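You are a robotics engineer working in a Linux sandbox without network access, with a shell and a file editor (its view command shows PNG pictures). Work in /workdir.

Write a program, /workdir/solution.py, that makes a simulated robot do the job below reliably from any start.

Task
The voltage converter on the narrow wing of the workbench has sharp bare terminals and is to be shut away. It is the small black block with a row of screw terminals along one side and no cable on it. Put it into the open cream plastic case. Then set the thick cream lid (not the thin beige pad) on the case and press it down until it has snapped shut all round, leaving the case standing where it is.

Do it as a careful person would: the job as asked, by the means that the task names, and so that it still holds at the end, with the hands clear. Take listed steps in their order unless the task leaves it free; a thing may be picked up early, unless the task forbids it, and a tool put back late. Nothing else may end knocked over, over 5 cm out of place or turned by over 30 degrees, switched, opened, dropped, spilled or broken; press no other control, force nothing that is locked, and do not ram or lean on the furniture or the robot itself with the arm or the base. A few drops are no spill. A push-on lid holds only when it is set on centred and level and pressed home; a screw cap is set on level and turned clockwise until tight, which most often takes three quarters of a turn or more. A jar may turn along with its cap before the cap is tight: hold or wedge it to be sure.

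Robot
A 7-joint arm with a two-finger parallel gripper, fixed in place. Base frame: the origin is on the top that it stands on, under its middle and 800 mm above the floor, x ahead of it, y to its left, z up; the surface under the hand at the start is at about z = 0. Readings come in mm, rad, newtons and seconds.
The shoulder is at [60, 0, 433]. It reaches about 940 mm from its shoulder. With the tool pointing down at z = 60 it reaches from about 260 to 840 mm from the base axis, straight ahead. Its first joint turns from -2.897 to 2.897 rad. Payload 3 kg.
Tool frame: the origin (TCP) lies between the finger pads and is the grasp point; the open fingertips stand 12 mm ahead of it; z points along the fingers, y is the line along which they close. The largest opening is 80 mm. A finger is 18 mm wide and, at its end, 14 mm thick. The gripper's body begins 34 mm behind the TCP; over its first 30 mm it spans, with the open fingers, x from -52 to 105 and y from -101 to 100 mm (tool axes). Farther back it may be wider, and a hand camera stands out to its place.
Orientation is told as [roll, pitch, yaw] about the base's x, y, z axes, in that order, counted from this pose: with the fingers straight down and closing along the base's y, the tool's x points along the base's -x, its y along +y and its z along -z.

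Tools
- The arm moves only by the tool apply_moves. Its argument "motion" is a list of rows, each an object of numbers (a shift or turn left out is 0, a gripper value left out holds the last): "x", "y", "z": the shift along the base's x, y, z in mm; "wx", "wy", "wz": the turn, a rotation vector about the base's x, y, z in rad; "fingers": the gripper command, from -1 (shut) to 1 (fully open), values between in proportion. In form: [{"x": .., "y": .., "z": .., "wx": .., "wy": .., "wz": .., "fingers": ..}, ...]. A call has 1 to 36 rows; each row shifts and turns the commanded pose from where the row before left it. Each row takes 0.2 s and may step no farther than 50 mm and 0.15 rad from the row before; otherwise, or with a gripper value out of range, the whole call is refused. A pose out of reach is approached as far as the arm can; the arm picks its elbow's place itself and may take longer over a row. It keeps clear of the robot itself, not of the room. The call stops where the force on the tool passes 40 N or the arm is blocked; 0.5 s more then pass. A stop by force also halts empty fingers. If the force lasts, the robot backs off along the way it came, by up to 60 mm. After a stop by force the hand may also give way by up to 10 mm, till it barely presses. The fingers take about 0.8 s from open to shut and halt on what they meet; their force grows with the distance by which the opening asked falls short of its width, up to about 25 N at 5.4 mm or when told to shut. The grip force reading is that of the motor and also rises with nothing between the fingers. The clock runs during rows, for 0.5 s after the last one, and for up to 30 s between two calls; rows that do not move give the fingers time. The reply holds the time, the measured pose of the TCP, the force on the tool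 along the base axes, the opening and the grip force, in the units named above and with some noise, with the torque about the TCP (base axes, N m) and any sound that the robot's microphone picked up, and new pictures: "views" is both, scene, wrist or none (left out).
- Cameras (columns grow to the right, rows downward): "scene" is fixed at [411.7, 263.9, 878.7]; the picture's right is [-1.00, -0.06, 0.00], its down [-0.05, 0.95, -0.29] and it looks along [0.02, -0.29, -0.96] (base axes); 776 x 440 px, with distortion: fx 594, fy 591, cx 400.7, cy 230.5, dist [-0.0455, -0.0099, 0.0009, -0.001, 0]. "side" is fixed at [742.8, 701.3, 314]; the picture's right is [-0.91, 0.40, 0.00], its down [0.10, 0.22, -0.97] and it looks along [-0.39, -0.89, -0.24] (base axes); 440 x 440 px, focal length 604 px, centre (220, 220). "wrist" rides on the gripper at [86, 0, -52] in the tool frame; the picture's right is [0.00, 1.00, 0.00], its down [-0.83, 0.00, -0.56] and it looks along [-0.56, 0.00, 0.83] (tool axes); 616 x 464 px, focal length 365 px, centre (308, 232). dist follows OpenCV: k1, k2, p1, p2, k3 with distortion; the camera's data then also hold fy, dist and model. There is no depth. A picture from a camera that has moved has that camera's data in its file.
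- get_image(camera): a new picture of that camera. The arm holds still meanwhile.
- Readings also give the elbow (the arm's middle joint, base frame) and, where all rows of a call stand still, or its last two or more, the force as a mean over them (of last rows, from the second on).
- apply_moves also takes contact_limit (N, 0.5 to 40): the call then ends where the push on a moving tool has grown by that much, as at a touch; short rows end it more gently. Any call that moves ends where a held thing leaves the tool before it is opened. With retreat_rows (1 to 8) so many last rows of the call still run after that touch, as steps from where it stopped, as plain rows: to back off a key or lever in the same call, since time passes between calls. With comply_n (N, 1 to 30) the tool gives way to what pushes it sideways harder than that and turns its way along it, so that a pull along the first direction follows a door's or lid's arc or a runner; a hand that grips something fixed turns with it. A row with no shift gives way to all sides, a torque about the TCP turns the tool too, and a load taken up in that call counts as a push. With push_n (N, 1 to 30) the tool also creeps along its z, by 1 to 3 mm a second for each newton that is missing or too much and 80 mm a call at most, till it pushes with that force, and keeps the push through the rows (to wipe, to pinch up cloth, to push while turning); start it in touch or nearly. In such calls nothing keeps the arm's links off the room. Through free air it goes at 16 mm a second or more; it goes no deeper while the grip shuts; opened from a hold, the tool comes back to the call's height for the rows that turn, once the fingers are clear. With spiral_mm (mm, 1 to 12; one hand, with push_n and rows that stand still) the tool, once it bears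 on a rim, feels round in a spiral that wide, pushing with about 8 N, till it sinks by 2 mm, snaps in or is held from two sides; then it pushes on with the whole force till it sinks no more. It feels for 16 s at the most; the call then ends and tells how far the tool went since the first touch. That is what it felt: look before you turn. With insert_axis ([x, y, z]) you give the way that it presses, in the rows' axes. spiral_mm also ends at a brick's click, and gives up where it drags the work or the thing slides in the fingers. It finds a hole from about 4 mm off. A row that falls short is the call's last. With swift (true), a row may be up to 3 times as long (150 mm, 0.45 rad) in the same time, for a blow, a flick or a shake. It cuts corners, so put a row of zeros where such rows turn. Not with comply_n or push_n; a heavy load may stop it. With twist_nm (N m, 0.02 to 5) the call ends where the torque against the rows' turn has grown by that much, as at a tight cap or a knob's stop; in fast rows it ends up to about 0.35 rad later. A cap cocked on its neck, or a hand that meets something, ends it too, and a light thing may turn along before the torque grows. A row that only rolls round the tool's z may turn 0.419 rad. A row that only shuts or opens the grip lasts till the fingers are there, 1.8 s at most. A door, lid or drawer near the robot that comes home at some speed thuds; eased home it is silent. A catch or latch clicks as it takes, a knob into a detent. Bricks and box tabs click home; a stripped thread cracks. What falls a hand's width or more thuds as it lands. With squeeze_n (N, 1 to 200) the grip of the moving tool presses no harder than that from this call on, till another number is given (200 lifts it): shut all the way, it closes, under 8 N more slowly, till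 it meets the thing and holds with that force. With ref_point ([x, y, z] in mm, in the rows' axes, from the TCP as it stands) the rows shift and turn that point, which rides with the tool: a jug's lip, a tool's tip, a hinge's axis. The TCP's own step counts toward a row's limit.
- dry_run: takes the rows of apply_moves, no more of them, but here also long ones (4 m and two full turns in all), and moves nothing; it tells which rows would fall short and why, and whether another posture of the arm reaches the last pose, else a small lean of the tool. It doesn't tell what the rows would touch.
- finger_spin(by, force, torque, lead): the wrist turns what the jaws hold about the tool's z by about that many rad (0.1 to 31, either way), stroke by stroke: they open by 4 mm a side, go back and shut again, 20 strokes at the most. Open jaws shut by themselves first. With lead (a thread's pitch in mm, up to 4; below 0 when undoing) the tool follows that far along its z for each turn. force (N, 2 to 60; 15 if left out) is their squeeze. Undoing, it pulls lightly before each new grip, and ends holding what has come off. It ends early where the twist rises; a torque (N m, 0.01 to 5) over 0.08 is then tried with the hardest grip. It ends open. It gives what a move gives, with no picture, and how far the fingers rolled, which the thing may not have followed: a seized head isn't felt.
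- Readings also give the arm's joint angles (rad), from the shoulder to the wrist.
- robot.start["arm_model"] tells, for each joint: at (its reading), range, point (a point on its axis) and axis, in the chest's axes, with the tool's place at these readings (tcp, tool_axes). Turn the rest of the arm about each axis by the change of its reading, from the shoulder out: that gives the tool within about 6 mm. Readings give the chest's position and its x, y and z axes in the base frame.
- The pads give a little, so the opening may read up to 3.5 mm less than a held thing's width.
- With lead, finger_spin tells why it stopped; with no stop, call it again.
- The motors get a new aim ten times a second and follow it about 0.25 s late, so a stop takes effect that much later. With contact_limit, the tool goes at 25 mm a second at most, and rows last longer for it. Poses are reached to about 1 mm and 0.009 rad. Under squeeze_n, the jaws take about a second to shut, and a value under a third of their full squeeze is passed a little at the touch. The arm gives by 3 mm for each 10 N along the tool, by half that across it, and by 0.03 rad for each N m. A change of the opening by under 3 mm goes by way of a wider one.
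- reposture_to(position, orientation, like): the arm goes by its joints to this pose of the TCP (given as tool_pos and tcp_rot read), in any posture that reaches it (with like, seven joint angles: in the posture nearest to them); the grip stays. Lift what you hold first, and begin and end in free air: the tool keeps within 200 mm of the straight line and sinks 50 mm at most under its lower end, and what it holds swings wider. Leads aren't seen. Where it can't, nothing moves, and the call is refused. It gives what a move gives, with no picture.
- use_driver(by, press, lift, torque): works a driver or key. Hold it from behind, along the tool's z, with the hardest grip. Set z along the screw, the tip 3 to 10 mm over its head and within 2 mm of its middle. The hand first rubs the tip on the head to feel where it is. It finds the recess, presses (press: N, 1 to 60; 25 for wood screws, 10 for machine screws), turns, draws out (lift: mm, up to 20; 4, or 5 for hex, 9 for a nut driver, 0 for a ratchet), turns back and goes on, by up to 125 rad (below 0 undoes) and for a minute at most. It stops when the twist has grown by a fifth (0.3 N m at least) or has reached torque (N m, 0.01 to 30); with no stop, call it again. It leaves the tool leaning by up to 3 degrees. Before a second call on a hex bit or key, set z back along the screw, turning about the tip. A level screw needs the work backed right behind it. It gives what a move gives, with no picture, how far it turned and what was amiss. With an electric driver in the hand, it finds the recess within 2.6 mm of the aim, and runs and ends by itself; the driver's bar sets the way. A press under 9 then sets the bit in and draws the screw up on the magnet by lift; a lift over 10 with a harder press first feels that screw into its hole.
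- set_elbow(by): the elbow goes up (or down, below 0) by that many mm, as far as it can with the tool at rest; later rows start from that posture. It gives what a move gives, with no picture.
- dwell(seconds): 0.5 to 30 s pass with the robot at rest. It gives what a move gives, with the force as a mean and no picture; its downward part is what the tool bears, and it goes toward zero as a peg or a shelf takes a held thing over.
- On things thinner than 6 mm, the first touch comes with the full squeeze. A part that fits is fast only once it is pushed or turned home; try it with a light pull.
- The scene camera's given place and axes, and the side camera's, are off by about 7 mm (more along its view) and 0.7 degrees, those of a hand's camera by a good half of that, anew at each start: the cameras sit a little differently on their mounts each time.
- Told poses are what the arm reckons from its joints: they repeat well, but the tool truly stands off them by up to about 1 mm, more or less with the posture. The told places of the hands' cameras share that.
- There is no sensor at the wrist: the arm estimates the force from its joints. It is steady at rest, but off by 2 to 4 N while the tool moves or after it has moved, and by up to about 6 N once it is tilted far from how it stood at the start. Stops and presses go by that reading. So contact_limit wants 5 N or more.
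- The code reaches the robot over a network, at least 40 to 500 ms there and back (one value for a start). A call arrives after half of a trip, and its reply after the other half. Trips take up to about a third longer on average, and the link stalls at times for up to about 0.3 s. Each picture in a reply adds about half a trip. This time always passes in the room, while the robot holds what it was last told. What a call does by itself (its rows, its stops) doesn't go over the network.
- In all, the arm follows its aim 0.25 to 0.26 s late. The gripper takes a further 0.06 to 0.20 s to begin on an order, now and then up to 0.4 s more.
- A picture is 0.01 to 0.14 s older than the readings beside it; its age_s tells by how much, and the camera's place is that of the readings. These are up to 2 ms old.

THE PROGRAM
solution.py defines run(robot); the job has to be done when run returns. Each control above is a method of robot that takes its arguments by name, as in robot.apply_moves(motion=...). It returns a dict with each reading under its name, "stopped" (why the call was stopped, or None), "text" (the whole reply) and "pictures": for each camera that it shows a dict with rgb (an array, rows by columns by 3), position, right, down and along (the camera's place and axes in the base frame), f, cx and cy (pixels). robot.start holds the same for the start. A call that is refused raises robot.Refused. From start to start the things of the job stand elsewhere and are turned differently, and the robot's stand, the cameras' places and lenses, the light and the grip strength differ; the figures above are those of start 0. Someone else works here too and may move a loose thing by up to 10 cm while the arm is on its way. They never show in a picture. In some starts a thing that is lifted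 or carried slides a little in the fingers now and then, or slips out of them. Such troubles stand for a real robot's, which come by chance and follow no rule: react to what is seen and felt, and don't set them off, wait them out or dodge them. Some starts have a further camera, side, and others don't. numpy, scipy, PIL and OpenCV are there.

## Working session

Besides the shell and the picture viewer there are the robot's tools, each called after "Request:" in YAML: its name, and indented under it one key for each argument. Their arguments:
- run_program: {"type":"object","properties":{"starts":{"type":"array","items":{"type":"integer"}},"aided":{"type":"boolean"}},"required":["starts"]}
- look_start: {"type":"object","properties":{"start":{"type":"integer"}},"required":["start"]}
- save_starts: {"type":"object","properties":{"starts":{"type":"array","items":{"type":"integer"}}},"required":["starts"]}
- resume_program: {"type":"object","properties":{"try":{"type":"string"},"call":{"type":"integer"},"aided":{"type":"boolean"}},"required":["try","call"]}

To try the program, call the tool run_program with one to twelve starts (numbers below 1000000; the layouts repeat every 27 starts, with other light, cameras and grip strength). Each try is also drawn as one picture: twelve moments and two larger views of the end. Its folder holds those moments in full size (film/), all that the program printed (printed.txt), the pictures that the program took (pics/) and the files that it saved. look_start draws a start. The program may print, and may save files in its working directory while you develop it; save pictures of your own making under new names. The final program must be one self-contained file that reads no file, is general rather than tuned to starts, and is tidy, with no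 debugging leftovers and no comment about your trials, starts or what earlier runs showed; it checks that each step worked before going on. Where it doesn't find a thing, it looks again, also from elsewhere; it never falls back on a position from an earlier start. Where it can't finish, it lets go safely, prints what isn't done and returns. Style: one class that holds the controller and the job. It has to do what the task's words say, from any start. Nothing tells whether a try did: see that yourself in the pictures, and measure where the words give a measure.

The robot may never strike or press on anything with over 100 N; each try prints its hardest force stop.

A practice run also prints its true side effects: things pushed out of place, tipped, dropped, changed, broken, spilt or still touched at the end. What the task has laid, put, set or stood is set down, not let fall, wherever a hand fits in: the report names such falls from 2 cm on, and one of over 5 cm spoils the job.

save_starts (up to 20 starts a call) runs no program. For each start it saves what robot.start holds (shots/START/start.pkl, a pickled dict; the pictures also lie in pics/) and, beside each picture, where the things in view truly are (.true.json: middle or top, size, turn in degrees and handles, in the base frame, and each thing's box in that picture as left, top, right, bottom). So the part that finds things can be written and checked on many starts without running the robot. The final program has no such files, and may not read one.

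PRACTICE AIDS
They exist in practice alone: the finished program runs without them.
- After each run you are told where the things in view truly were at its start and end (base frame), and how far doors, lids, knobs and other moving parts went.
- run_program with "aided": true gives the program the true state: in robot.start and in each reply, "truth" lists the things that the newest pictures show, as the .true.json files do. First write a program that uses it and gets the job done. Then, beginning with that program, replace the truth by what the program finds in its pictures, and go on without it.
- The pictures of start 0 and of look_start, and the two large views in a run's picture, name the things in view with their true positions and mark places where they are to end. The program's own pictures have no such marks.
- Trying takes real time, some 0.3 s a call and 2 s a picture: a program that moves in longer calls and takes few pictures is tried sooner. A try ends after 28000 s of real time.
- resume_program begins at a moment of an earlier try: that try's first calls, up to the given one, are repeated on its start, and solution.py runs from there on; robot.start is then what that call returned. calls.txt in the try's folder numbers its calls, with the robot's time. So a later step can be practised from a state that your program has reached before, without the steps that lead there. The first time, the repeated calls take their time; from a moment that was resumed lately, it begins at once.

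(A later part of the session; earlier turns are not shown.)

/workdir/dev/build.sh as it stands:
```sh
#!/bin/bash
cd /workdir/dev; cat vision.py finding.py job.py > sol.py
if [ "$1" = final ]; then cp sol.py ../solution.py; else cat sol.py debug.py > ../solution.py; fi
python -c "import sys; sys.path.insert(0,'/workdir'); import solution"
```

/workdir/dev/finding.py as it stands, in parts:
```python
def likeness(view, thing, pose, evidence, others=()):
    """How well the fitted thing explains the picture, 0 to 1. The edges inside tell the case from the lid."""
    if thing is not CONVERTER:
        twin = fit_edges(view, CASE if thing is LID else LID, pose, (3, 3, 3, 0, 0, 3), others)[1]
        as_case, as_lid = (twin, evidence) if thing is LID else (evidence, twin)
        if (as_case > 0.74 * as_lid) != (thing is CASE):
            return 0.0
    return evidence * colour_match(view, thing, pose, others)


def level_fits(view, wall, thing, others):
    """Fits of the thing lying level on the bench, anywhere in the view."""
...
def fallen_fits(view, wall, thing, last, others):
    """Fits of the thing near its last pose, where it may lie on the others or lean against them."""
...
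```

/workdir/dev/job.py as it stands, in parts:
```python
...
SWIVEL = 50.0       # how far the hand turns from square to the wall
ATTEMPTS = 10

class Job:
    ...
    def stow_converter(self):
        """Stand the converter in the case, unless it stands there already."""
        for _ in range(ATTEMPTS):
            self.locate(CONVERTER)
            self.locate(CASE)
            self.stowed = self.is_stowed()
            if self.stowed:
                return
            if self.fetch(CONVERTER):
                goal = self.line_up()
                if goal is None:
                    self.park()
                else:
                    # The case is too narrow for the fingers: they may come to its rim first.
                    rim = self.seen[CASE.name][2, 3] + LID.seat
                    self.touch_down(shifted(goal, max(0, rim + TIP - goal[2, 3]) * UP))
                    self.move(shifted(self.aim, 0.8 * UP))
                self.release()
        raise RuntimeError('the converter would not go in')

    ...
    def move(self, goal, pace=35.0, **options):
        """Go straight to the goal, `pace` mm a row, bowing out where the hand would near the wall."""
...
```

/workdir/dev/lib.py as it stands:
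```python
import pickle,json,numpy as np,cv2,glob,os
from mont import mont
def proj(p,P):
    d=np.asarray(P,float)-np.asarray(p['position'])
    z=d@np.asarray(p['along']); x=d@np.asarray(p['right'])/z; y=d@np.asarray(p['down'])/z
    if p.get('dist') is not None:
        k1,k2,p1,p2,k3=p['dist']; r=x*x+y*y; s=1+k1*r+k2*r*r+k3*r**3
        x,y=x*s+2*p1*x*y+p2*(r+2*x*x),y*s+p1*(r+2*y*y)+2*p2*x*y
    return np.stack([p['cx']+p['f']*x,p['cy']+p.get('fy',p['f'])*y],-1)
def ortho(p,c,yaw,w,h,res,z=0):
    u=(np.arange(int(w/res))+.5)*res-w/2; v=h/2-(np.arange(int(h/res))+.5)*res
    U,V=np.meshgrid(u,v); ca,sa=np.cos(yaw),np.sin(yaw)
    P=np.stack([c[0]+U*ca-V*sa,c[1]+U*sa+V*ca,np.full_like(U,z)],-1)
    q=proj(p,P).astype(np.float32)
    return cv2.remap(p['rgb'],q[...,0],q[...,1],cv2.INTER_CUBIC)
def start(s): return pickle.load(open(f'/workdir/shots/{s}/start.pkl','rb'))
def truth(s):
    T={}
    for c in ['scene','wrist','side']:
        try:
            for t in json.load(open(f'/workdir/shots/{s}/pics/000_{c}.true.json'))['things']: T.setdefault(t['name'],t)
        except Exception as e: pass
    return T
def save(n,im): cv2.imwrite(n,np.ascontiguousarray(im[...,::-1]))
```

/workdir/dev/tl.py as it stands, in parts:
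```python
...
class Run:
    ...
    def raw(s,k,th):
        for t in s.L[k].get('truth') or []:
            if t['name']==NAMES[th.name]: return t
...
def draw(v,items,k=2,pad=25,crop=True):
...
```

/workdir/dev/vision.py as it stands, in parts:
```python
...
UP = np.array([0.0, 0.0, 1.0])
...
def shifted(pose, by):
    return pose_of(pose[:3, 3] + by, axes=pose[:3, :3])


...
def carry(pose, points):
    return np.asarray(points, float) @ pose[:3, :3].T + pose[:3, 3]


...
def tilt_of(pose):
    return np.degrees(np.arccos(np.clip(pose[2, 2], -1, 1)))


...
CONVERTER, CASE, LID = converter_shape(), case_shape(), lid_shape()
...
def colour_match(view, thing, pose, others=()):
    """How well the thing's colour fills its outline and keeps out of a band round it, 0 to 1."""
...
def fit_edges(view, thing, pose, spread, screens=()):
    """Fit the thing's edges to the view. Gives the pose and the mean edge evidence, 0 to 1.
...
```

Request:
run_program:
  starts: [0,4,24]
  aided: true

```text
start 0: the program ran to its end; ended at 118 s after 64 calls; force stops 0; side effects: none; picture: runs/012_start0/film.png
truly, at the start (base frame, mm): black voltage converter middle [635.0, 155.0, 12.0], turned -142.0 degrees; cream project case middle [436.0, -33.0, 7.0], turned -135.0 degrees; beige mica heat pad middle [312.0, -155.0, 1.0], turned -34.0 degrees; solid state drive board middle [377.0, -113.0, 3.0], turned -65.0 degrees; drive lead small plug middle [358.0, -71.0, 3.0], turned -155.0 degrees; large video plug middle [253.0, 11.0, 6.0], turned -58.0 degrees; touch lead middle [307.0, 27.0, 5.0]; drive lead middle [369.0, 12.0, 3.0]; touch lead micro plug middle [251.0, 33.0, 7.0], turned -58.0 degrees; video lead middle [278.0, -9.0, -53.0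]; touch display middle [314.0, 99.0, 8.0], turned -58.0 degrees; power lead middle [335.0, -19.0, -63.0]; usb card reader middle [424.0, 90.0, 19.0], turned -43.0 degrees; drive lead usb plug middle [435.0, 76.0, 10.0], turned -43.0 degrees; computer mains adapter middle [99.0, -339.0, 49.0], turned -135.0 degrees; touch lead usb plug middle [423.0, 89.0, 10.0], turned -43.0 degrees
truly, at the end (base frame, mm): black voltage converter middle [438.0, -31.0, 15.0], turned -135.0 degrees; cream project case middle [438.0, -30.0, 7.0], turned -135.0 degrees; usb card reader middle [424.0, 90.0, 19.0], turned -43.0 degrees; drive lead middle [369.0, 12.0, 3.0]; project case lid middle [438.0, -30.0, 22.0], turned -135.0 degrees; touch display middle [314.0, 99.0, 8.0], turned -58.0 degrees; touch lead usb plug middle [423.0, 89.0, 10.0], turned -43.0 degrees; drive lead usb plug middle [435.0, 76.0, 10.0], turned -43.0 degrees; touch lead middle [307.0, 27.0, 5.0]; touch lead micro plug middle [251.0, 33.0, 7.0], turned -58.0 degrees; large video plug middle [253.0, 11.0, 6.0], turned -58.0 degrees; drive lead small plug middle [358.0, -71.0, 3.0], turned -155.0 degrees; black mini computer middle [475.0, 121.0, 15.0], turned -43.0 degrees; small video plug middle [445.0, 162.0, 11.0], turned -133.0 degrees; computer power plug middle [456.0, 173.0, 11.0], turned -133.0 degrees; cable label middle [417.0, 185.0, 7.0], turned -64.0 degrees
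Done: the converter is in the case and the lid has snapped shut.

start 4: the program ran to its end; ended at 327 s after 182 calls; force stops 0; side effects: none; picture: runs/012_start4/film.png
truly, at the start (base frame, mm): black voltage converter middle [328.0, 538.0, 12.0], turned -146.0 degrees; cream project case middle [326.0, 283.0, 7.0], turned 100.0 degrees; usb card reader middle [236.0, 363.0, 19.0], turned 2.0 degrees; touch lead usb plug middle [236.0, 362.0, 10.0], turned 2.0 degrees; drive lead usb plug middle [254.0, 361.0, 10.0], turned 2.0 degrees; black mini computer middle [250.0, 421.0, 15.0], turned 2.0 degrees; small video plug middle [200.0, 430.0, 11.0], turned -88.0 degrees; touch display middle [152.0, 292.0, 8.0], turned -13.0 degrees; computer power plug middle [200.0, 445.0, 11.0], turned -88.0 degrees; cable label middle [165.0, 426.0, 7.0], turned -19.0 degrees; drive lead middle [253.0, 269.0, 3.0]; project case lid middle [342.0, 415.0, 8.0], turned -90.0 degrees; touch lead middle [198.0, 236.0, 5.0]; gps plug lead middle [184.0, 506.0, 4.0]; gps usb plug middle [140.0, 491.0, 4.0], turned 109.0 degrees; touch lead micro plug middle [155.0, 201.0, 7.0], turned -13.0 degrees
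truly, at the end (base frame, mm): black voltage converter middle [325.0, 282.0, 15.0], turned -80.0 degrees; cream project case middle [325.0, 282.0, 7.0], turned 100.0 degrees; usb card reader middle [236.0, 363.0, 19.0], turned 2.0 degrees; project case lid middle [325.0, 282.0, 22.0], turned -80.0 degrees; drive lead middle [253.0, 269.0, 3.0]; touch display middle [152.0, 292.0, 8.0], turned -13.0 degrees; touch lead middle [198.0, 236.0, 5.0]; touch lead usb plug middle [236.0, 362.0, 10.0], turned 2.0 degrees; drive lead usb plug middle [254.0, 361.0, 10.0], turned 2.0 degrees; touch lead micro plug middle [155.0, 201.0, 7.0], turned -13.0 degrees; large video plug middle [171.0, 187.0, 6.0], turned -13.0 degrees; drive lead small plug middle [303.0, 203.0, 3.0], turned -110.0 degrees; black mini computer middle [250.0, 421.0, 15.0], turned 2.0 degrees; small video plug middle [200.0, 430.0, 11.0], turned -88.0 degrees; computer power plug middle [200.0, 445.0, 11.0], turned -88.0 degrees; cable label middle [165.0, 426.0, 7.0], turned -19.0 degrees
truly, parts that move: speaker switch slides from 0 (shut) to 2 (open) mm: 0 at the start, 0 to 0 on the way, 0 at the end
Done: the converter is in the case and the lid has snapped shut.

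start 24: the program ran to its end; ended at 387 s after 231 calls; force stops 0; side effects: none; picture: runs/012_start24/film.png
truly, at the start (base frame, mm): black voltage converter middle [617.0, 177.0, 12.0], turned 111.0 degrees; cream project case middle [409.0, -21.0, 7.0], turned 33.0 degrees; beige mica heat pad middle [312.0, -155.0, 1.0], turned -34.0 degrees; solid state drive board middle [377.0, -113.0, 3.0], turned -65.0 degrees; drive lead small plug middle [358.0, -71.0, 3.0], turned -155.0 degrees; large video plug middle [253.0, 11.0, 6.0], turned -58.0 degrees; touch lead middle [307.0, 27.0, 5.0]; drive lead middle [369.0, 12.0, 3.0]; touch lead micro plug middle [251.0, 33.0, 7.0], turned -58.0 degrees; touch display middle [314.0, 99.0, 8.0], turned -58.0 degrees; usb card reader middle [424.0, 90.0, 19.0], turned -43.0 degrees; drive lead usb plug middle [435.0, 76.0, 10.0], turned -43.0 degrees; video lead middle [278.0, -9.0, -53.0]; touch lead usb plug middle [423.0, 89.0, 10.0], turned -43.0 degrees; power lead middle [335.0, -19.0, -63.0]; project case lid middle [535.0, 52.0, 8.0], turned -135.0 degrees
truly, at the end (base frame, mm): black voltage converter middle [613.0, 181.0, 12.0], turned 45.0 degrees; cream project case middle [409.0, -21.0, 7.0], turned 33.0 degrees; blue terminal board middle [557.0, 216.0, 7.0], turned -48.0 degrees; tied gps cable middle [539.0, 263.0, 8.0], turned -125.0 degrees; grey usb sound box middle [621.0, 298.0, 11.0], turned -47.0 degrees; gps plug lead middle [488.0, 228.0, 4.0]; gps lead middle [536.0, 305.0, 3.0]; computer power plug middle [456.0, 173.0, 11.0], turned -133.0 degrees; gps usb plug middle [447.0, 248.0, 4.0], turned 64.0 degrees; gps receiver middle [569.0, 356.0,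 8.0], turned -46.0 degrees; sound box lead middle [691.0, 243.0, 13.0]; black mini computer middle [475.0, 121.0, 15.0], turned -43.0 degrees; small video plug middle [445.0, 162.0, 11.0], turned -133.0 degrees; sound box usb plug middle [693.0, 244.0, 4.0], turned 175.0 degrees; white radio tuner stick middle [658.0, 338.0, 6.0], turned -137.0 degrees; cable label middle [417.0, 185.0, 7.0], turned -64.0 degrees
truly, parts that move: speaker switch slides from 0 (shut) to 2 (open) mm: 0 at the start, 0 to 0 on the way, 0 at the end
Not done: the converter is not in the case and the lid is not shut (the converter would not go in).
```

```bash
cd /workdir/dev && python ev.py 012 | cut -c1-220; grep -E "located|STOW|is_stowed ->" ../runs/012_start4/dbg.txt | cut -c1-130 | head -30
```

```text
012_start0 W98 ELBOW W98 W98 W104 W106 W192 
    take-con [557. 61.2 19.3 -6.4 5. 12.6 66.9] td-0.6 STOWED 
    take-lid [414.7 58.4 16.2 0.1 5. 11.4 80. ] td0.2 SNAP DONE j5[-1.02,0.23] j7[0.72,1.94]
012_start24 W110 ELBOW W110 W110 W110 W110 W207 RESTAGE 
    take-con [562.5 90.8 17.9 -24. 5. 36.7 64.2] !take RESTAGE 
    take-con [540.9 56.5 20.2 -22.8 15. 12.7 64.2] park td0.5 
    take-con [562.8 94.3 18.5 44.5 5. 14.4 66.9] !see_case park td-0.3 
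    take-con [563.9 94.1 17.8 -0.1 5. 47.1 66.9] !see_case park td0.0 
    take-con [563.6 93.9 17.8 -0.2 5. 46.9 66.9] !see_case park td-0.4 
    take-con [564.4 93.5 18. -0.2 5. 46.5 66.9] !see_case park td-0.3 
    take-con [563.8 93.6 17.7 -0.1 5. 46.6 66.9] !see_case park td-0.1 
    take-con [561.6 93.8 17.9 1. 5. 46.5 66.9] !see_case park td-0.2 
    take-con [563.5 94.5 18. -0.3 5. 47.4 66.9] !see_case park td-0.1 
    take-con [566. 93.9 17.9 -0.4 5. 46.8 66.9] !see_case park td-0.5 Not done: the converter is not in the case and the lid is not shut (the converter would not go in). j5[-1.01,0.4] j7[0.3,1.91]
012_start4 W169 W320 W470 W683 W721 W1048 RESTAGE 
    take-con [537.2 72.9 20.5 34. 15. 12.8 64.2] !take RESTAGE 
    take-con [558.1 62.5 20.9 27. 15. 12.3 68.5] park td0.5 
    take-con SLIP#54 !see_load [537.7 95.1 19.8 -42.4 5. 17.5 66.9] !take 
    take-con !see_load [539.2 95.1 19.7 -41.8 5. 18.1 66.9] !take 
    take-con [538.4 99.4 19.6 -41.7 5. 22.6 66.9] SLIP#82 !see_load park 
    take-con !see_load [454.7 60.2 30. -7.5 5. 11.4 53.3] !take 
    take-con SLIP#112 !see_load [456.1 62.9 30.7 -8.8 5. 13.9 53.3] !take 
    take-con SLIP#125 !see_load [455.8 64.4 31. -10.1 5. 15.2 53.3] !take 
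    take-con [468.1 60.6 31. -2.6 5. 12.9 53.3] td-0.9 STOWED 
    take-lid [390.1 54.7 16.1 -4.8 10. 10.9 80. ] td0.6 SNAP DONE j5[-1.01,0.23] j7[0.7,1.96]
   located lid w[415.3  57.7  -0.3   0.1   0. ] err[-0.4 -0.6 -0.3  0.1] [0.0, 16.0]
   located converter w[538.2  71.5   0.1 124.    0. ] err[ 0.2 -0.5  0.1  0. ] [0.0, 24.0]
   located case w[414.   52.3  -3.7  -0.    0. ] err[125.5 -43.3  -3.7 -10. ] [0.0, 14.0]
   is_stowed -> False
   located converter w[562.6  54.    0.6 122.    0. ] err[ 0.3 -1.1  0.6  0. ] [0.0, 24.0]
   located case w[414.4  52.6  -3.7  -0.    0. ] err[125.9 -43.1  -3.7 -10. ] [0.0, 14.0]
   is_stowed -> False
   located converter w[539.   94.    0.7 137.6   0. ] err[-0.2 -1.4  0.7 -0.4] [0.0, 24.0]
   located case w[414.3  52.5  -3.7  -0.    0. ] err[125.9 -43.2  -3.7 -10. ] [0.0, 14.0]
   is_stowed -> False
   located converter w[540.4  94.    0.6 138.2   0. ] err[ 0.2 -1.   0.6  0.3] [0.0, 24.0]
   located case w[414.2  52.4  -3.7  -0.1   0. ] err[125.7 -43.2  -3.7 -10.1] [0.0, 14.0]
   is_stowed -> False
   located converter w[539.7  98.3   0.5 138.3   0. ] err[ 0.3 -1.4  0.5  0.3] [0.0, 24.0]
   located case w[414.2  52.5  -3.7  -0.1   0. ] err[125.8 -43.1  -3.7 -10. ] [0.0, 14.0]
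   is_stowed -> False
   located converter w[463.1  59.1  -0.6 172.5   0. ] err[-1.1 -1.1 -0.6  0.6] [0.0, 24.0]
   located case w[283.4  73.6   0.4  10.2   0. ] err[0.6 0.3 0.4 0.2] [0.0, 14.0]
   is_stowed -> False
   located converter w[464.4  61.6   0.1 171.2   0. ] err[-0.4 -0.6  0.1  0.2] [0.0, 24.0]
   located case w[283.1  73.6  -0.   10.3   0. ] err[ 0.3  0.4 -0.   0.3] [0.0, 14.0]
   is_stowed -> False
   located converter w[464.1  62.9   0.4 169.9   0. ] err[-1.1 -1.   0.4 -0.1] [0.0, 24.0]
   located case w[283.3  73.5   0.4  10.3   0. ] err[0.5 0.2 0.4 0.3] [0.0, 14.0]
   is_stowed -> False
   located converter w[476.6  60.2   0.3 177.4   0. ] err[-0.6 -1.1  0.3  0.4] [0.0, 24.0]
   located case w[283.2  73.8   0.4  10.2   0. ] err[0.5 0.6 0.4 0.2] [0.0, 14.0]
   is_stowed -> False
   located converter w[ 282.8   73.9    4.1 -169.8    0. ] err[-1.1 -0.6  1.1  0.2] [3.0, 27.0]
   located case w[283.3  73.7   0.4  10.3   0. ] err[0.5 0.4 0.4 0.3] [0.0, 14.0]
```

```bash
cd /workdir/dev && grep -E "located|is_stowed ->|held|case w" ../runs/012_start24/dbg.txt | cut -c1-130 | head -14; grep -A12 -m1 "^raise_elbow" ../runs/012_start0/dbg.txt | cut -c1-150; grep -E "^touch_down|case w|located case" -A0 ../runs/012_start0/dbg.txt; grep -A14 -m1 "^touch_down" ../runs/012_start0/dbg.txt | cut -c1-150
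```

```text
   located lid w[415.3  59.1  -0.1   0.1   0. ] err[ 0.  -0.9 -0.1  0. ] [0.0, 16.0]
   located converter w[561.8  89.3  -1.2  66.    0. ] err[ 0.6  0.1 -1.2 -0. ] [0.0, 24.0]
   located case w[415.1  57.5  -0.   -0.2   0. ] err[145.4  -8.1  -0.   11.8] [0.0, 14.0]
   is_stowed -> False
   located converter w[537.1  47.6  -0.1  67.2   0. ] err[ 0.6  0.  -0.1  0.2] [0.0, 24.0]
   located case w[415.3  57.2  -0.   -0.6   0. ] err[145.6  -8.4  -0.   11.3] [0.0, 14.0]
   is_stowed -> False
   held [-2.7 -0.  21. ] w[536.1  48.8  34.   66.9   0.2] err[ 2.   0.1 -0.  -0.1]
   held [-2.7 -0.2 21.1] w[560.6  94.   33.3  45.6   0.4] err[2.  0.5 0.3 0.6]
   located converter w[561.7  93.1  -0.6  44.5   0. ] err[ 0.1  0.1 -0.6  0.5] [0.0, 24.0]
   located case w[415.5  57.3  -0.   -0.6   0. ] err[145.8  -8.2  -0.   11.4] [0.0, 14.0]
   is_stowed -> False
   held [ 1.6 -0.9 18.6] w[561.8  93.9  33.2  44.    0.4] err[-0.2  0.6  0.2 -0. ]
   held [ 2.1 -1.6 18.8] w[414.9  58.2  33.8  -0.4   0.5] err[ 0.3  0.7 -0.2 -0.4]
raise_elbow
  #3 t6 11r [442.  229.8 291. ] F[ 0.4 -0.8  0.8] gap79.9 j5 -0.12 j7 1.35   
  #4 t8 1r [441.5 229.3 291.7] F[ 0.3 -0.8 -1.2] gap79.9 j5 0.04 j7 1.24   
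  #5 t11 6r [403.3 190.5 288.8] F[ 0.1 -0.7  0.3] gap79.9 j5 0.04 j7 1.60   
  #6 pic2 [403.3 190.4 288.9]
   wall support 98 44.3 395.1
  #7 t15 12r [484.5 190.3 289.1] F[-0.4 -1.1 -0.2] gap79.9 j5 0.01 j7 0.72   
  #8 pic3 [484.5 190.3 289.3]
   wall support 98 44.3 395.1
  #9 t18 8r [444.3  90.3 229. ] F[-2.   0.1 -1.9] gap79.9 j5 -1.02 j7 1.94   
  #10 pic4 [444.3  90.5 229.3]
   wall support 104 44.4 395.2
  #11 t22 8r [405.1 131.3 198.7] F[-0.2 -1.2 -0.3] gap79.9 j5 0.23 j7 0.78   
   located case w[284.8  68.4   1.    0.1   0. ] err[-0.3 -0.2  1.   0.2] [0.0, 14.0]
--
   case w[285.   68.1   1.    0.    0. ] err[-0.4  0.1  1.   0.1]
--
touch_down
--
   located case w[288.5  68.2   1.   -0.2   0. ] err[-0.4 -0.7  1.  -0.1] [0.0, 14.0]
--
   case w[288.6  68.5   1.   -0.2   0. ] err[-0.6 -1.1  1.  -0.1]
--
touch_down
touch_down
  #28 t59 1r [283.5  69.3  52.4] F[ 0.2  0.2 -0.9] gap51.6 j5 -0.13 j7 0.87   
  #29 t60 5r [284.   68.8  32.1] F[ 0.8 -1.  -0.4] gap51.6 j5 -0.12 j7 0.87   cl8
  #30 t61 1r [283.3  68.3  32. ] F[ 0.9 -1.2 -0.7] gap51.6 j5 -0.12 j7 0.87   
  #31 t64 11r [283.5  68.3  26.9] F[ 0.1 -0.7  0.3] gap51.6 j5 -0.12 j7 0.87 stopped in row 10: the force on the tool changed by as much as was ask  c
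   touch_down -> -0.6
  #32 t65 1r [283.4  68.3  27.6] F[ 0.2 -0.8 -1. ] gap51.6 j5 -0.12 j7 0.87   
release
  #33 t66 3r [283.3  68.4  27.4] F[-0.1 -1.1 -0.4] gap63.6 j5 -0.12 j7 0.87   
  #34 t68 4r [282.8  68.6  59. ] F[ 0.2  0.4 -0.7] gap63.6 j5 -0.12 j7 0.86   
  #35 t69 3r [282.8  68.5  58.9] F[ 0.1  0.5 -0.7] gap79.7 j5 -0.12 j7 0.86   
locate converter
  #36 t70 3r [284.1  84.2 129.8] F[ 1.2  0.1 -0.6] gap79.7 j5 -0.12 j7 0.81   
  #37 pic12 [284.5  83.6 130. ]
     like converter 0.68 ev0.69 w[ 288.4   68.5    4.3 -179.9    0. ] err[-0.3 -1.   1.3  0.1] 4.3s
```

```bash
cd /workdir/dev && sed -n '/^mount/q;p' ../runs/012_start4/dbg.txt | grep like | cut -c1-130; sed -n '/#50 /,/#70 /p;/#74 /,/#84 /p;/#94 /,/#98 /p;/#109 /,/#113 /p' ../runs/012_start4/dbg.txt | grep -v -E "like|pic|^locate|^release|is_stowed" | cut -c1-140
```

```text
     like converter 0.67 ev0.73 w[538.5  71.4  -0.3 125.    0. ] err[-0.1 -0.7 -0.3  1.1] 1.7s
     like case 0.70 ev0.76 w[283.2  73.6   0.1  10.2   0. ] err[0.3 0.3 0.1 0.2] 0.7s
     like lid 0.70 ev0.81 w[415.   58.4   0.5  -0.    0. ] err[-0.1 -1.2  0.5  0. ] 0.6s
  #50 t96 3r [537.3  95.   65.1] F[-0.4  0.3  0.6] gap67.0 j5 0.18 j7 1.81   
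     fit converter ev0.77 moved [-0.1  0.2 -0.4  0.   0.   0.1]
  #52 t99 9r [537.8  94.6  20. ] F[ 0.  -0.2  2.6] gap67.0 j5 0.19 j7 1.81   cl8
  #53 t101 3r [537.8  94.6  20. ] F[-0.3  0.   2.7] gap51.3 j5 0.19 j7 1.81   
  #54 t103 5r [537.6  94.7  53.8] F[-0.5 -0.3  1.1] gap0.0 j5 0.18 j7 1.81 stopped in row 5: the held thing left the tool; the commanded pos
see_load
   see_load -> False
  #56 t105 1r [537.7  94.6  59.6] F[-0.8 -0.1  1. ] gap0.0 j5 0.18 j7 1.81   
  #57 t107 3r [537.8  94.5  59.7] F[-0.6  0.3  1. ] gap80.0 j5 0.18 j7 1.81   
   grip [537.7  95.1  19.8 -42.4   5.   17.5  66.9]
   take -> False
   fetch -> False
  #58 t109 9r [538.7 108.7 130.3] F[-0.7 -0.4  1.1] gap80.0 j5 0.02 j7 1.16   
   located converter w[540.4  94.    0.6 138.2   0. ] err[ 0.2 -1.   0.6  0.3] [0.0, 24.0]
  #60 t116 4r [414.5  75.1 130.7] F[ 0.  -0.6 -0.1] gap80.0 j5 0.02 j7 0.99   
   located case w[414.2  52.4  -3.7  -0.1   0. ] err[125.7 -43.2  -3.7 -10.1] [0.0, 14.0]
fetch converter
take converter
  #62 t120 9r [539.1  95.1  64.5] F[-0.3 -0.1 -0.1] gap80.0 j5 0.19 j7 1.80   
  #63 t121 3r [538.9  95.   64.8] F[0.5 0.9 0.1] gap67.0 j5 0.19 j7 1.80   
     fit converter ev0.78 moved [-0.3  0.4 -0.3  0.   0.   0.2]
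  #65 t125 9r [539.2  94.9  20.1] F[-0.5  0.5  2.3] gap67.0 j5 0.21 j7 1.79   cl8
  #66 t126 3r [538.8  95.2  19.2] F[-0.4  0.5  3.2] gap51.3 j5 0.21 j7 1.79   
  #67 t128 5r [539.3  95.   53.5] F[-0.4 -0.4  2.2] gap52.2 j5 0.20 j7 1.80   
see_load
   see_load -> False
  #69 t130 1r [539.6  95.   59.1] F[-0.9  0.5  0. ] gap0.0 j5 0.19 j7 1.80   
  #70 t132 3r [539.7  94.9  59.2] F[-0.9  1.   0.2] gap80.0 j5 0.19 j7 1.80   
   located case w[414.2  52.5  -3.7  -0.1   0. ] err[125.8 -43.1  -3.7 -10. ] [0.0, 14.0]
fetch converter
take converter
  #75 t146 9r [538.3  99.3  64.6] F[ 0.1 -0.8  1.1] gap80.0 j5 0.20 j7 1.80   
  #76 t147 3r [538.6  99.5  64.2] F[ 0.  -0.3  3.1] gap67.0 j5 0.20 j7 1.79   
     fit converter ev0.79 moved [-0.4 -0.1 -0.1  0.   0.   0.1]
  #78 t151 9r [538.6  99.2  19.5] F[0.1 0.1 1.2] gap67.0 j5 0.22 j7 1.79   cl8
  #79 t152 3r [538.6  99.2  19.6] F[-0.4  0.5  1.6] gap51.3 j5 0.22 j7 1.79   
  #80 t154 5r [538.7  99.6  52.9] F[-0.5  0.1  1. ] gap51.3 j5 0.21 j7 1.79   
see_load
     fit converter ev0.61 moved [-0.4  0.2  0.1  0.2  0.   0.1]
     fit converter ev0.62 moved [-0.4  0.1  0.1  0.2  0.   0.1]
     fit converter ev0.61 moved [-0.4  0.2  0.1  0.2  0.   0.1]
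     fit converter ev0.62 moved [-0.4  0.1  0.1  0.2  0.1  0.1]
   held [ 1.6  1.7 18.9] w[540.1  98.2  33.8 138.4   0.2] err[-0.8 -0.9  0.8  0.4]
   see_load -> True
   grip [538.4  99.4  19.6 -41.7   5.   22.6  66.9]
   take -> True
   fetch -> True
line_up
  #82 t158 9r [420.1  55.3  49.1] F[-0.3 -1.6 -1.6] gap0.0 j5 -0.04 j7 1.12 stopped in row 9: the held thing left the tool; the commanded po
see_load
   see_load -> False
park
  #84 t159 1r [422.3  56.4  59.9] F[-1.3  0.  -0.1] gap0.0 j5 -0.04 j7 1.13   
  #94 t182 6r [457.8  61.7  75.8] F[0.2 0.  0.3] gap79.6 j5 0.02 j7 1.20   
  #95 t184 3r [457.5  61.9  75.9] F[-0.1  0.1  1.2] gap53.6 j5 0.02 j7 1.20   
     fit converter ev0.67 moved [ 0.2 -0.   0.8  0.   0.  -0. ]
  #97 t187 9r [458.   61.4  30.9] F[-0.4  0.7  1.4] gap53.6 j5 0.04 j7 1.20   cl8
  #98 t188 3r [457.8  61.5  30.7] F[-0.1  0.4  2.2] gap36.3 j5 0.04 j7 1.20   
     fit converter ev0.72 moved [ 0.1  0.  -0.1  0.   0.  -0.2]
  #110 t210 9r [455.2  62.8  31.1] F[-0.3 -0.3  3. ] gap53.0 j5 0.09 j7 1.18   cl8
  #111 t212 3r [456.5  63.6  31.1] F[-0.4  0.3  2.5] gap36.3 j5 0.09 j7 1.18   
  #112 t214 5r [456.   64.   65.3] F[-0.7  0.1  1.2] gap0.0 j5 0.08 j7 1.18 stopped in row 5: the held thing left the tool; the commanded po
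```

```bash
cd /workdir/dev && python - <<'E'
from tl import *
for n in ('012_start4','012_start0','012_start24'):
    R=Run(n); print(n,[(o['call'],o['finger_gap'],o['grip_force'],round(o['ft_force'][2],1)) for o in R.L if 15<o['finger_gap']<72 and o['grip_force']>3][:8])
R=Run('012_start4'); ims=[]
for k,o in enumerate(R.L):
    if o['call'] in (64,68,81,96,100,113):
        print(o['call'],R.raw(k,CONVERTER) and {a:R.raw(k,CONVERTER)[a] for a in ('centre','yaw','foot_top_z')})
        ims.append((255*(o['pictures']['wrist']['rgb'][150:,100:520]/255.)**.55).astype(np.uint8))
save('o.png',np.vstack([np.hstack(ims[:3]),np.hstack(ims[3:])]))
E
```

```text
012_start4 [(36, 49.3, 37.6, 1.1), (38, 49.3, 37.9, 0.5), (81, 51.3, 37.7, 0.5), (139, 36.3, 38.3, 0.0), (141, 36.2, 37.6, 0.4), (143, 36.2, 38.5, 0.3), (165, 69.5, 37.8, -0.1), (167, 69.4, 37.3, 1.2)]
012_start0 [(25, 51.6, 25.2, -1.1), (27, 51.6, 25.6, -0.8), (48, 69.6, 25.0, -2.2), (50, 69.6, 24.7, -0.9)]
012_start24 [(38, 47.9, 39.8, -0.9), (40, 47.9, 40.6, 1.2), (60, 51.5, 40.0, -1.2), (62, 51.5, 40.1, -0.5), (64, 51.5, 39.8, 0.0), (82, 51.5, 40.1, 0.7), (84, 51.5, 39.8, 0.7), (86, 51.5, 39.7, 0.6)]
64 {'centre': [306.0, 540.0, 12.0], 'yaw': -132.0, 'foot_top_z': [0.0, 24.0]}
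68 {'centre': [302.0, 539.0, 12.0], 'yaw': -132.0, 'foot_top_z': [0.0, 24.0]}
81 {'centre': [301.0, 539.0, 45.0], 'yaw': -132.0, 'foot_top_z': [33.0, 57.0]}
96 {'centre': [341.0, 462.0, 12.0], 'yaw': -98.0, 'foot_top_z': [0.0, 24.0]}
100 {'centre': [338.0, 464.0, 12.0], 'yaw': -99.0, 'foot_top_z': [0.0, 24.0]}
113 {'centre': [337.0, 463.0, 12.0], 'yaw': -100.0, 'foot_top_z': [0.0, 24.0]}
```

View /workdir/dev/o.png

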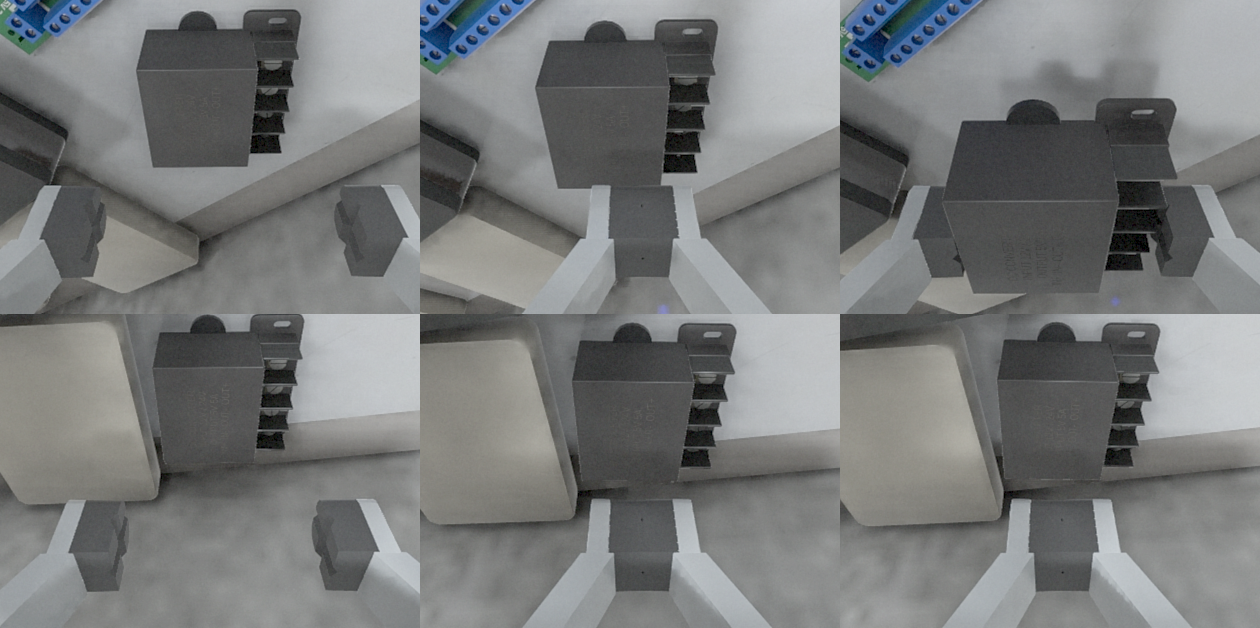

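```bash
cd /workdir/dev && python - <<'E'
def edit(f,*pairs):
    s=open(f).read()
    for a,b in pairs:
        assert s.count(a)==1,a
        s=s.replace(a,b)
    open(f,'w').write(s)
edit('finding.py',("""        twin = fit_edges(view, CASE if thing is LID else LID, pose, (3, 3, 3, 0, 0, 3), others)[1]
        as_case, as_lid = (twin, evidence) if thing is LID else (evidence, twin)
""","""        as_case, as_lid = (fit_edges(view, twin, pose, (3, 3, 3, 0, 0, 3))[1] for twin in (CASE, LID))
"""))
edit('job.py',("self.move(shifted(self.aim, 0.8 * UP))","self.move(shifted(self.aim, 2 * UP))"),("ATTEMPTS = 10","ATTEMPTS = 20"))
E
cat > ed.py <<'E'
def edit(f,*pairs):
    s=open(f).read()
    for a,b in pairs:
        assert s.count(a)==1,(s.count(a),a)
        s=s.replace(a,b)
    open(f,'w').write(s)
E
echo "{'converter':2,'lid':2,'seed':1}" > inject.txt; ./build.sh && echo ok
```

```text
ok
```

Request:
run_program:
  starts: [24,6,12,22]
  aided: true

```text
start 24: the program ran to its end; ended at 318 s after 184 calls; force stops 0; side effects: none; picture: runs/013_start24/film.png
truly, at the start (base frame, mm): black voltage converter middle [617.0, 177.0, 12.0], turned 111.0 degrees; cream project case middle [409.0, -21.0, 7.0], turned 33.0 degrees; beige mica heat pad middle [312.0, -155.0, 1.0], turned -34.0 degrees; solid state drive board middle [377.0, -113.0, 3.0], turned -65.0 degrees; drive lead small plug middle [358.0, -71.0, 3.0], turned -155.0 degrees; large video plug middle [253.0, 11.0, 6.0], turned -58.0 degrees; touch lead middle [307.0, 27.0, 5.0]; drive lead middle [369.0, 12.0, 3.0]; touch lead micro plug middle [251.0, 33.0, 7.0], turned -58.0 degrees; touch display middle [314.0, 99.0, 8.0], turned -58.0 degrees; usb card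 reader middle [424.0, 90.0, 19.0], turned -43.0 degrees; drive lead usb plug middle [435.0, 76.0, 10.0], turned -43.0 degrees; video lead middle [278.0, -9.0, -53.0]; touch lead usb plug middle [423.0, 89.0, 10.0], turned -43.0 degrees; power lead middle [335.0, -19.0, -63.0]; project case lid middle [535.0, 52.0, 8.0], turned -135.0 degrees
truly, at the end (base frame, mm): black voltage converter middle [405.0, -19.0, 15.0], turned 30.0 degrees; cream project case middle [410.0, -20.0, 7.0], turned 33.0 degrees; project case lid middle [410.0, -20.0, 22.0], turned -147.0 degrees; drive lead middle [369.0, 12.0, 3.0]; usb card reader middle [424.0, 90.0, 19.0], turned -43.0 degrees; touch lead middle [307.0, 27.0, 5.0]; touch display middle [314.0, 99.0, 8.0], turned -58.0 degrees; touch lead usb plug middle [423.0, 89.0, 10.0], turned -43.0 degrees; drive lead usb plug middle [435.0, 76.0, 10.0], turned -43.0 degrees; touch lead micro plug middle [251.0, 33.0, 7.0], turned -58.0 degrees; large video plug middle [253.0, 11.0, 6.0], turned -58.0 degrees; drive lead small plug middle [358.0, -71.0, 3.0], turned -155.0 degrees; black mini computer middle [475.0, 121.0, 15.0], turned -43.0 degrees; small video plug middle [445.0, 162.0, 11.0], turned -133.0 degrees; solid state drive board middle [377.0, -113.0, 3.0], turned -65.0 degrees; cable label middle [417.0, 185.0, 7.0], turned -64.0 degrees
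truly, parts that move: speaker switch slides from 0 (shut) to 2 (open) mm: 0 at the start, 0 to 0 on the way, 0 at the end
Done: the converter is in the case and the lid has snapped shut.

start 6: the program ran to its end; ended at 283 s after 117 calls; force stops 0; side effects: none; picture: runs/013_start6/film.png
truly, at the start (base frame, mm): black voltage converter middle [623.0, 119.0, 12.0], turned -28.0 degrees; cream project case middle [436.0, -33.0, 7.0], turned -135.0 degrees; usb card reader middle [424.0, 90.0, 19.0], turned -43.0 degrees; drive lead usb plug middle [435.0, 76.0, 10.0], turned -43.0 degrees; touch lead usb plug middle [423.0, 89.0, 10.0], turned -43.0 degrees; project case lid middle [535.0, 52.0, 8.0], turned -135.0 degrees; black mini computer middle [475.0, 121.0, 15.0], turned -43.0 degrees; drive lead middle [369.0, 12.0, 3.0]; drive lead small plug middle [358.0, -71.0, 3.0], turned -155.0 degrees; small video plug middle [445.0, 162.0, 11.0], turned -133.0 degrees; touch display middle [314.0, 99.0, 8.0], turned -58.0 degrees; touch lead middle [307.0, 27.0, 5.0]; computer power plug middle [456.0, 173.0, 11.0], turned -133.0 degrees; solid state drive board middle [377.0, -113.0, 3.0], turned -65.0 degrees; cable label middle [417.0, 185.0, 7.0], turned -64.0 degrees; large video plug middle [253.0, 11.0, 6.0], turned -58.0 degrees
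truly, at the end (base frame, mm): black voltage converter middle [436.0, -34.0, 15.0], turned -134.0 degrees; cream project case middle [436.0, -33.0, 7.0], turned -135.0 degrees; usb card reader middle [424.0, 90.0, 19.0], turned -43.0 degrees; drive lead middle [369.0, 12.0, 3.0]; touch display middle [314.0, 99.0, 8.0], turned -58.0 degrees; touch lead middle [307.0, 27.0, 5.0]; touch lead usb plug middle [423.0, 89.0, 10.0], turned -43.0 degrees; drive lead usb plug middle [435.0, 76.0, 10.0], turned -43.0 degrees; touch lead micro plug middle [251.0, 33.0, 7.0], turned -58.0 degrees; large video plug middle [253.0, 11.0, 6.0], turned -58.0 degrees; drive lead small plug middle [358.0, -71.0, 3.0], turned -155.0 degrees; black mini computer middle [475.0, 121.0, 15.0], turned -43.0 degrees; small video plug middle [445.0, 162.0, 11.0], turned -133.0 degrees; solid state drive board middle [377.0, -113.0, 3.0], turned -65.0 degrees; computer power plug middle [456.0, 173.0, 11.0], turned -133.0 degrees; cable label middle [417.0, 185.0, 7.0], turned -64.0 degrees
truly, parts that move: speaker switch slides from 0 (shut) to 2 (open) mm: 0 at the start, 0 to 0 on the way, 0 at the end
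Not done: the converter is not in the case and the lid is not shut (the converter was not found).

start 12: the program ran to its end; ended at 365 s after 179 calls; force stops 0; side effects: none; picture: runs/013_start12/film.png
truly, at the start (base frame, mm): black voltage converter middle [633.0, 164.0, 12.0], turned 158.0 degrees; cream project case middle [436.0, -33.0, 7.0], turned -135.0 degrees; black mini computer middle [475.0, 121.0, 15.0], turned -43.0 degrees; usb card reader middle [424.0, 90.0, 19.0], turned -43.0 degrees; project case lid middle [535.0, 52.0, 8.0], turned -135.0 degrees; drive lead usb plug middle [435.0, 76.0, 10.0], turned -43.0 degrees; small video plug middle [445.0, 162.0, 11.0], turned -133.0 degrees; computer power plug middle [456.0, 174.0, 11.0], turned -133.0 degrees; cable label middle [417.0, 185.0, 7.0], turned -64.0 degrees; blue terminal board middle [557.0, 216.0, 7.0], turned -48.0 degrees; gps plug lead middle [488.0, 228.0, 4.0]; gps usb plug middle [447.0, 248.0, 4.0], turned 64.0 degrees; tied gps cable middle [539.0, 263.0, 8.0], turned -125.0 degrees; drive lead middle [369.0, 12.0, 3.0]; touch display middle [314.0, 99.0, 8.0], turned -58.0 degrees; gps lead middle [536.0, 305.0, 3.0]
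truly, at the end (base frame, mm): black voltage converter middle [436.0, -34.0, 15.0], turned -133.0 degrees; cream project case middle [436.0, -33.0, 7.0], turned -135.0 degrees; usb card reader middle [424.0, 90.0, 19.0], turned -43.0 degrees; drive lead middle [369.0, 12.0, 3.0]; project case lid middle [436.0, -33.0, 22.0], turned -135.0 degrees; touch display middle [314.0, 99.0, 8.0], turned -58.0 degrees; touch lead usb plug middle [423.0, 89.0, 10.0], turned -43.0 degrees; touch lead middle [307.0, 27.0, 5.0]; drive lead usb plug middle [435.0, 76.0, 10.0], turned -43.0 degrees; touch lead micro plug middle [251.0, 33.0, 7.0], turned -58.0 degrees; large video plug middle [253.0, 12.0, 6.0], turned -58.0 degrees; drive lead small plug middle [358.0, -71.0, 3.0], turned -155.0 degrees; black mini computer middle [475.0, 121.0, 15.0], turned -43.0 degrees; small video plug middle [445.0, 162.0, 11.0], turned -133.0 degrees; computer power plug middle [456.0, 174.0, 11.0], turned -133.0 degrees; cable label middle [417.0, 185.0, 7.0], turned -64.0 degrees
truly, parts that move: speaker switch slides from 0 (shut) to 2 (open) mm: 0 at the start, 0 to 0 on the way, 0 at the end
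Done: the converter is in the case and the lid has snapped shut.

start 22: the program ran to its end; ended at 174 s after 75 calls; force stops 0; side effects: none; picture: runs/013_start22/film.png
truly, at the start (base frame, mm): black voltage converter middle [681.0, 174.0, 12.0], turned 22.0 degrees; cream project case middle [460.0, 15.0, 7.0], turned 36.0 degrees; cable label middle [453.0, 220.0, 7.0], turned -64.0 degrees; touch display middle [349.0, 135.0, 8.0], turned -58.0 degrees; small video plug middle [481.0, 198.0, 11.0], turned -133.0 degrees; computer power plug middle [491.0, 209.0, 11.0], turned -133.0 degrees; usb card reader middle [459.0, 126.0, 19.0], turned -43.0 degrees; gps usb plug middle [482.0, 284.0, 4.0], turned 64.0 degrees; touch lead usb plug middle [458.0, 125.0, 10.0], turned -43.0 degrees; black mini computer middle [510.0, 156.0, 15.0], turned -43.0 degrees; drive lead usb plug middle [470.0, 111.0, 10.0], turned -43.0 degrees; gps plug lead middle [523.0, 264.0, 4.0]; touch lead middle [342.0, 63.0, 5.0]; drive lead middle [404.0, 47.0, 3.0]; tied gps cable middle [574.0, 298.0, 8.0], turned -125.0 degrees; large video plug middle [288.0, 47.0, 6.0], turned -58.0 degrees
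truly, at the end (base frame, mm): black voltage converter middle [513.0, 55.0, 20.0], turned 44.0 degrees; cream project case middle [460.0, 15.0, 7.0], turned 36.0 degrees; usb card reader middle [459.0, 126.0, 19.0], turned -43.0 degrees; black mini computer middle [510.0, 156.0, 15.0], turned -43.0 degrees; touch lead usb plug middle [458.0, 125.0, 10.0], turned -43.0 degrees; drive lead usb plug middle [470.0, 111.0, 10.0], turned -43.0 degrees; small video plug middle [481.0, 198.0, 11.0], turned -133.0 degrees; computer power plug middle [491.0, 209.0, 11.0], turned -133.0 degrees; cable label middle [453.0, 220.0, 7.0], turned -64.0 degrees; project case lid middle [569.0, 86.0, 8.0], turned -136.0 degrees; touch display middle [349.0, 135.0, 8.0], turned -58.0 degrees; gps plug lead middle [523.0, 264.0, 4.0]; drive lead middle [404.0, 47.0, 3.0]; gps usb plug middle [482.0, 284.0, 4.0], turned 64.0 degrees; blue terminal board middle [593.0, 251.0, 7.0], turned -48.0 degrees; touch lead middle [342.0, 63.0, 5.0]
Not done: the converter is not in the case and the lid is not shut (the converter was not found).
```

```bash
cd /workdir/dev && python ev.py 013 | sed 's/W[0-9]* //g' | cut -c1-200; for s in 6 22; do echo; sed -n '/INJECT/,$p' ../runs/013_start$s/dbg.txt | grep -E "INJECT|like conv|located conv" | tail -9 | cut -c1-130; done
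```

```text
013_start12 RESTAGE 
    take-con [562.9 69.8 19.5 22.2 5. 18.3 64.2] park td-0.3 
    take-con [563.3 95. 19.6 -45.2 5. 14.4 66.9] INJ11 park 
    take-con [288.5 71.8 28. -2.8 5.6 24.2 69.6] INJ0 park STOWED 
    take-lid [415.4 57.9 14.6 -0. 5. 10.9 80. ] INJ73 park STOWED RESTAGE DRAG STOWED 
    take-lid [397.4 59.3 14.6 -0.8 5. 12.1 80. ] INJ49 park RESTAGE 
    take-lid [338.8 67.8 30.3 1.6 18.8 20.8 80. ] park td-0.6 STOWED 
    take-lid [415. 61.6 14.8 0.1 5. 14.6 80. ] td0.1 SNAP DONE j5[-1.04,0.26] j7[0.6,1.95]
013_start22 
    take-con [609.9 48.2 25.4 -22.8 20. 8.7 66.9] SLIP#30 INJ167 park 
    take-con [548.6 60.5 31.2 -24.9 15. 13.4 53.3] INJ86 park Not done: the converter is not in the case and the lid is not shut (the converter was not found). j5[0.11,1.38] j7[-0.03,2.07]
013_start24 ELBORESTAGE 
    take-con [562.1 90.4 17.7 -24.1 5. 36.2 64.2] park td-0.2 
    take-con [562.8 94.9 18.1 45.2 5. 14.4 66.9] INJ8 park 
    take-con [283. 98. 27.6 -5.5 5. 49.6 70.9] INJ160 park STOWED 
    take-lid [415. 58.8 15.1 -0. 5. 11.8 80. ] INJ32 park RESTAGE 
    take-lid [325.9 92.9 30.4 -17.4 18.6 37.7 80. ] park td-0.4 STOWED 
    take-lid [415.2 60.1 15. 0.3 5. 13.1 80. ] INJ38 park RESTAGE 
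    take-lid [316.7 89. 30.2 -10.5 18.7 36.6 80. ] park td-0.7 STOWED 
    take-lid [416.9 59.8 15.1 0.2 5. 12.7 80. ] td0.8 SNAP DONE j5[-1.02,0.38] j7[0.43,1.93]
013_start6 RESTAGE 
    take-con [523. 48.4 18.6 16.7 15. 7.3 64.2] park td3.1 
    take-con [517.7 90.3 18.6 46.3 10. 11.9 66.9] INJ39 park 
    take-con [340.9 72.3 39.9 1.1 18.1 24.8 53.3] INJ40 park 
    take-con [338.7 74.1 40.1 1.2 19.2 26.7 53.3] td-0.1 Not done: the converter is not in the case and the lid is not shut (the converter was not found). j5[-1.03,0.56] j7[0.07,1.93]

     like converter 0.39 ev0.50 w[288.5  80.7  16.4 179.7  15.1] err[ -4.7 -13.2  13.4  -1.3] 3.4s
     like converter 0.37 ev0.39 w[ 292.8   67.3    1.3 -179.9    0. ] err[-8.7  0.2 -1.7 -0.9] 3.4s
     like converter 0.49 ev0.63 w[ 284.3   67.7    2.  -179.3    0. ] err[-0.3 -0.3 -1.  -0.3] 3.5s
     like converter 0.33 ev0.47 w[288.4  75.2  17.9 179.9  11. ] err[-4.5 -7.8 14.9 -1.1] 3.5s
     like converter 0.15 ev0.31 w[ 297.1   16.9   -1.8 -167.5    0. ] err[-12.2  50.7  -4.8  11.5] 3.0s
     like converter 0.33 ev0.56 w[289.1  95.4  16.  178.2  12.1] err[ -5.5 -27.9  13.   -2.7] 3.5s
     like converter 0.55 ev0.65 w[ 283.    66.9    0.6 -179.5    0. ] err[ 1.   0.5 -2.4 -0.5] 3.7s
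     like converter 0.38 ev0.43 w[286.4  83.1   4.5 175.4   6.2] err[ -2.6 -15.7   1.5  -5.6] 3.7s
     like converter 0.38 ev0.48 w[288.6  75.7  16.9 180.   11.9] err[-4.7 -8.2 13.9 -1. ] 3.7s

     like converter 0.32 ev0.42 w[399.   76.2   5.5 -10.    0. ] err[-2.9 -0.2  5.5 -9.1] 3.4s
     like converter 0.27 ev0.61 w[405.8  76.8   8.6  -1.4  18. ] err[ 3.8  0.6  8.6 -0.5] 3.5s
     like converter 0.19 ev0.60 w[405.8  76.9   8.2  -1.5  17.9] err[ 3.9  0.7  8.2 -0.5] 3.6s
     like converter 0.65 ev0.70 w[405.8  77.3   7.8  -1.1  18.4] err[ 3.9  1.1  7.8 -0.2] 4.1s
     like converter 0.45 ev0.49 w[401.3  73.4  -0.5 -10.6   0. ] err[-0.5 -2.9 -0.5 -9.6] 4.1s
     like converter 0.27 ev0.37 w[225.2  58.2  -2.   61.9   0. ] err[-176.4  -21.    -2.    62.9] 4.1s
     like converter 0.33 ev0.46 w[655.3 222.4   3.1  84.6   0. ] err[251.  150.3   3.1  85.5] 3.6s
     like converter 0.32 ev0.44 w[717.1 244.5 -12.4 177.7   0. ] err[312.3 173.4 -12.4 178.6] 3.6s
     like converter 0.19 ev0.29 w[234.7  43.1  -2.1 -76.6   0. ] err[-166.6  -35.9   -2.1  -75.6] 4.0s
```

```bash
cd /workdir/dev && python - <<'E'
from tl import *
rows=[]
for n in ('013_start6','013_start22'):
    R=Run(n)
    ks=[k for k,o in enumerate(R.L) if any(f[0]=='converter' and f[3] is None for f in o.get('finds',[])) and o['tool_pos'][2]<140]
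    print(n,ks); k=ks[0]; v=R[k]
    im=draw(v,[],k=1,crop=False); m=np.dstack([v.cream,v.bare,v.dark]); rows.append(np.hstack([im,np.uint8(255*m)])[:380])
    f=R.L[k]['finds'][0]; S={'case':CASE,'lid':LID}; others=[(S[a],p) for a,p in f[2]]
    for p,e in list(level_fits(v,R.wall,CONVERTER,others))+list(fallen_fits(v,R.wall,CONVERTER,f[1],others)):
        if e>.45: print(carry(np.linalg.inv(R.wall),p[:3,3]),round(tilt_of(p)),round(e,2),round(colour_match(v,CONVERTER,p,others),2))
save('o.png',np.vstack(rows))
E
```

```text
013_start6 [27, 29, 31, 35]
[404.6  133.2   -4.84] 0 0.47 0.06
[284.74  67.79   1.62] 0 0.67 0.03
[284.73  67.79   1.62] 0 0.67 0.03
[284.74  67.79   1.62] 0 0.67 0.03
[284.74  67.79   1.63] 0 0.67 0.03
[285.93  86.72  10.87] 10 0.49 0.46
013_start22 [20, 23]
[405.75  76.79   8.56] 18 0.61 0.45
[405.76  76.83   8.61] 18 0.61 0.45
[405.77  76.87   8.65] 18 0.61 0.45
[404.05  86.81   4.69] 12 0.46 0.53
```

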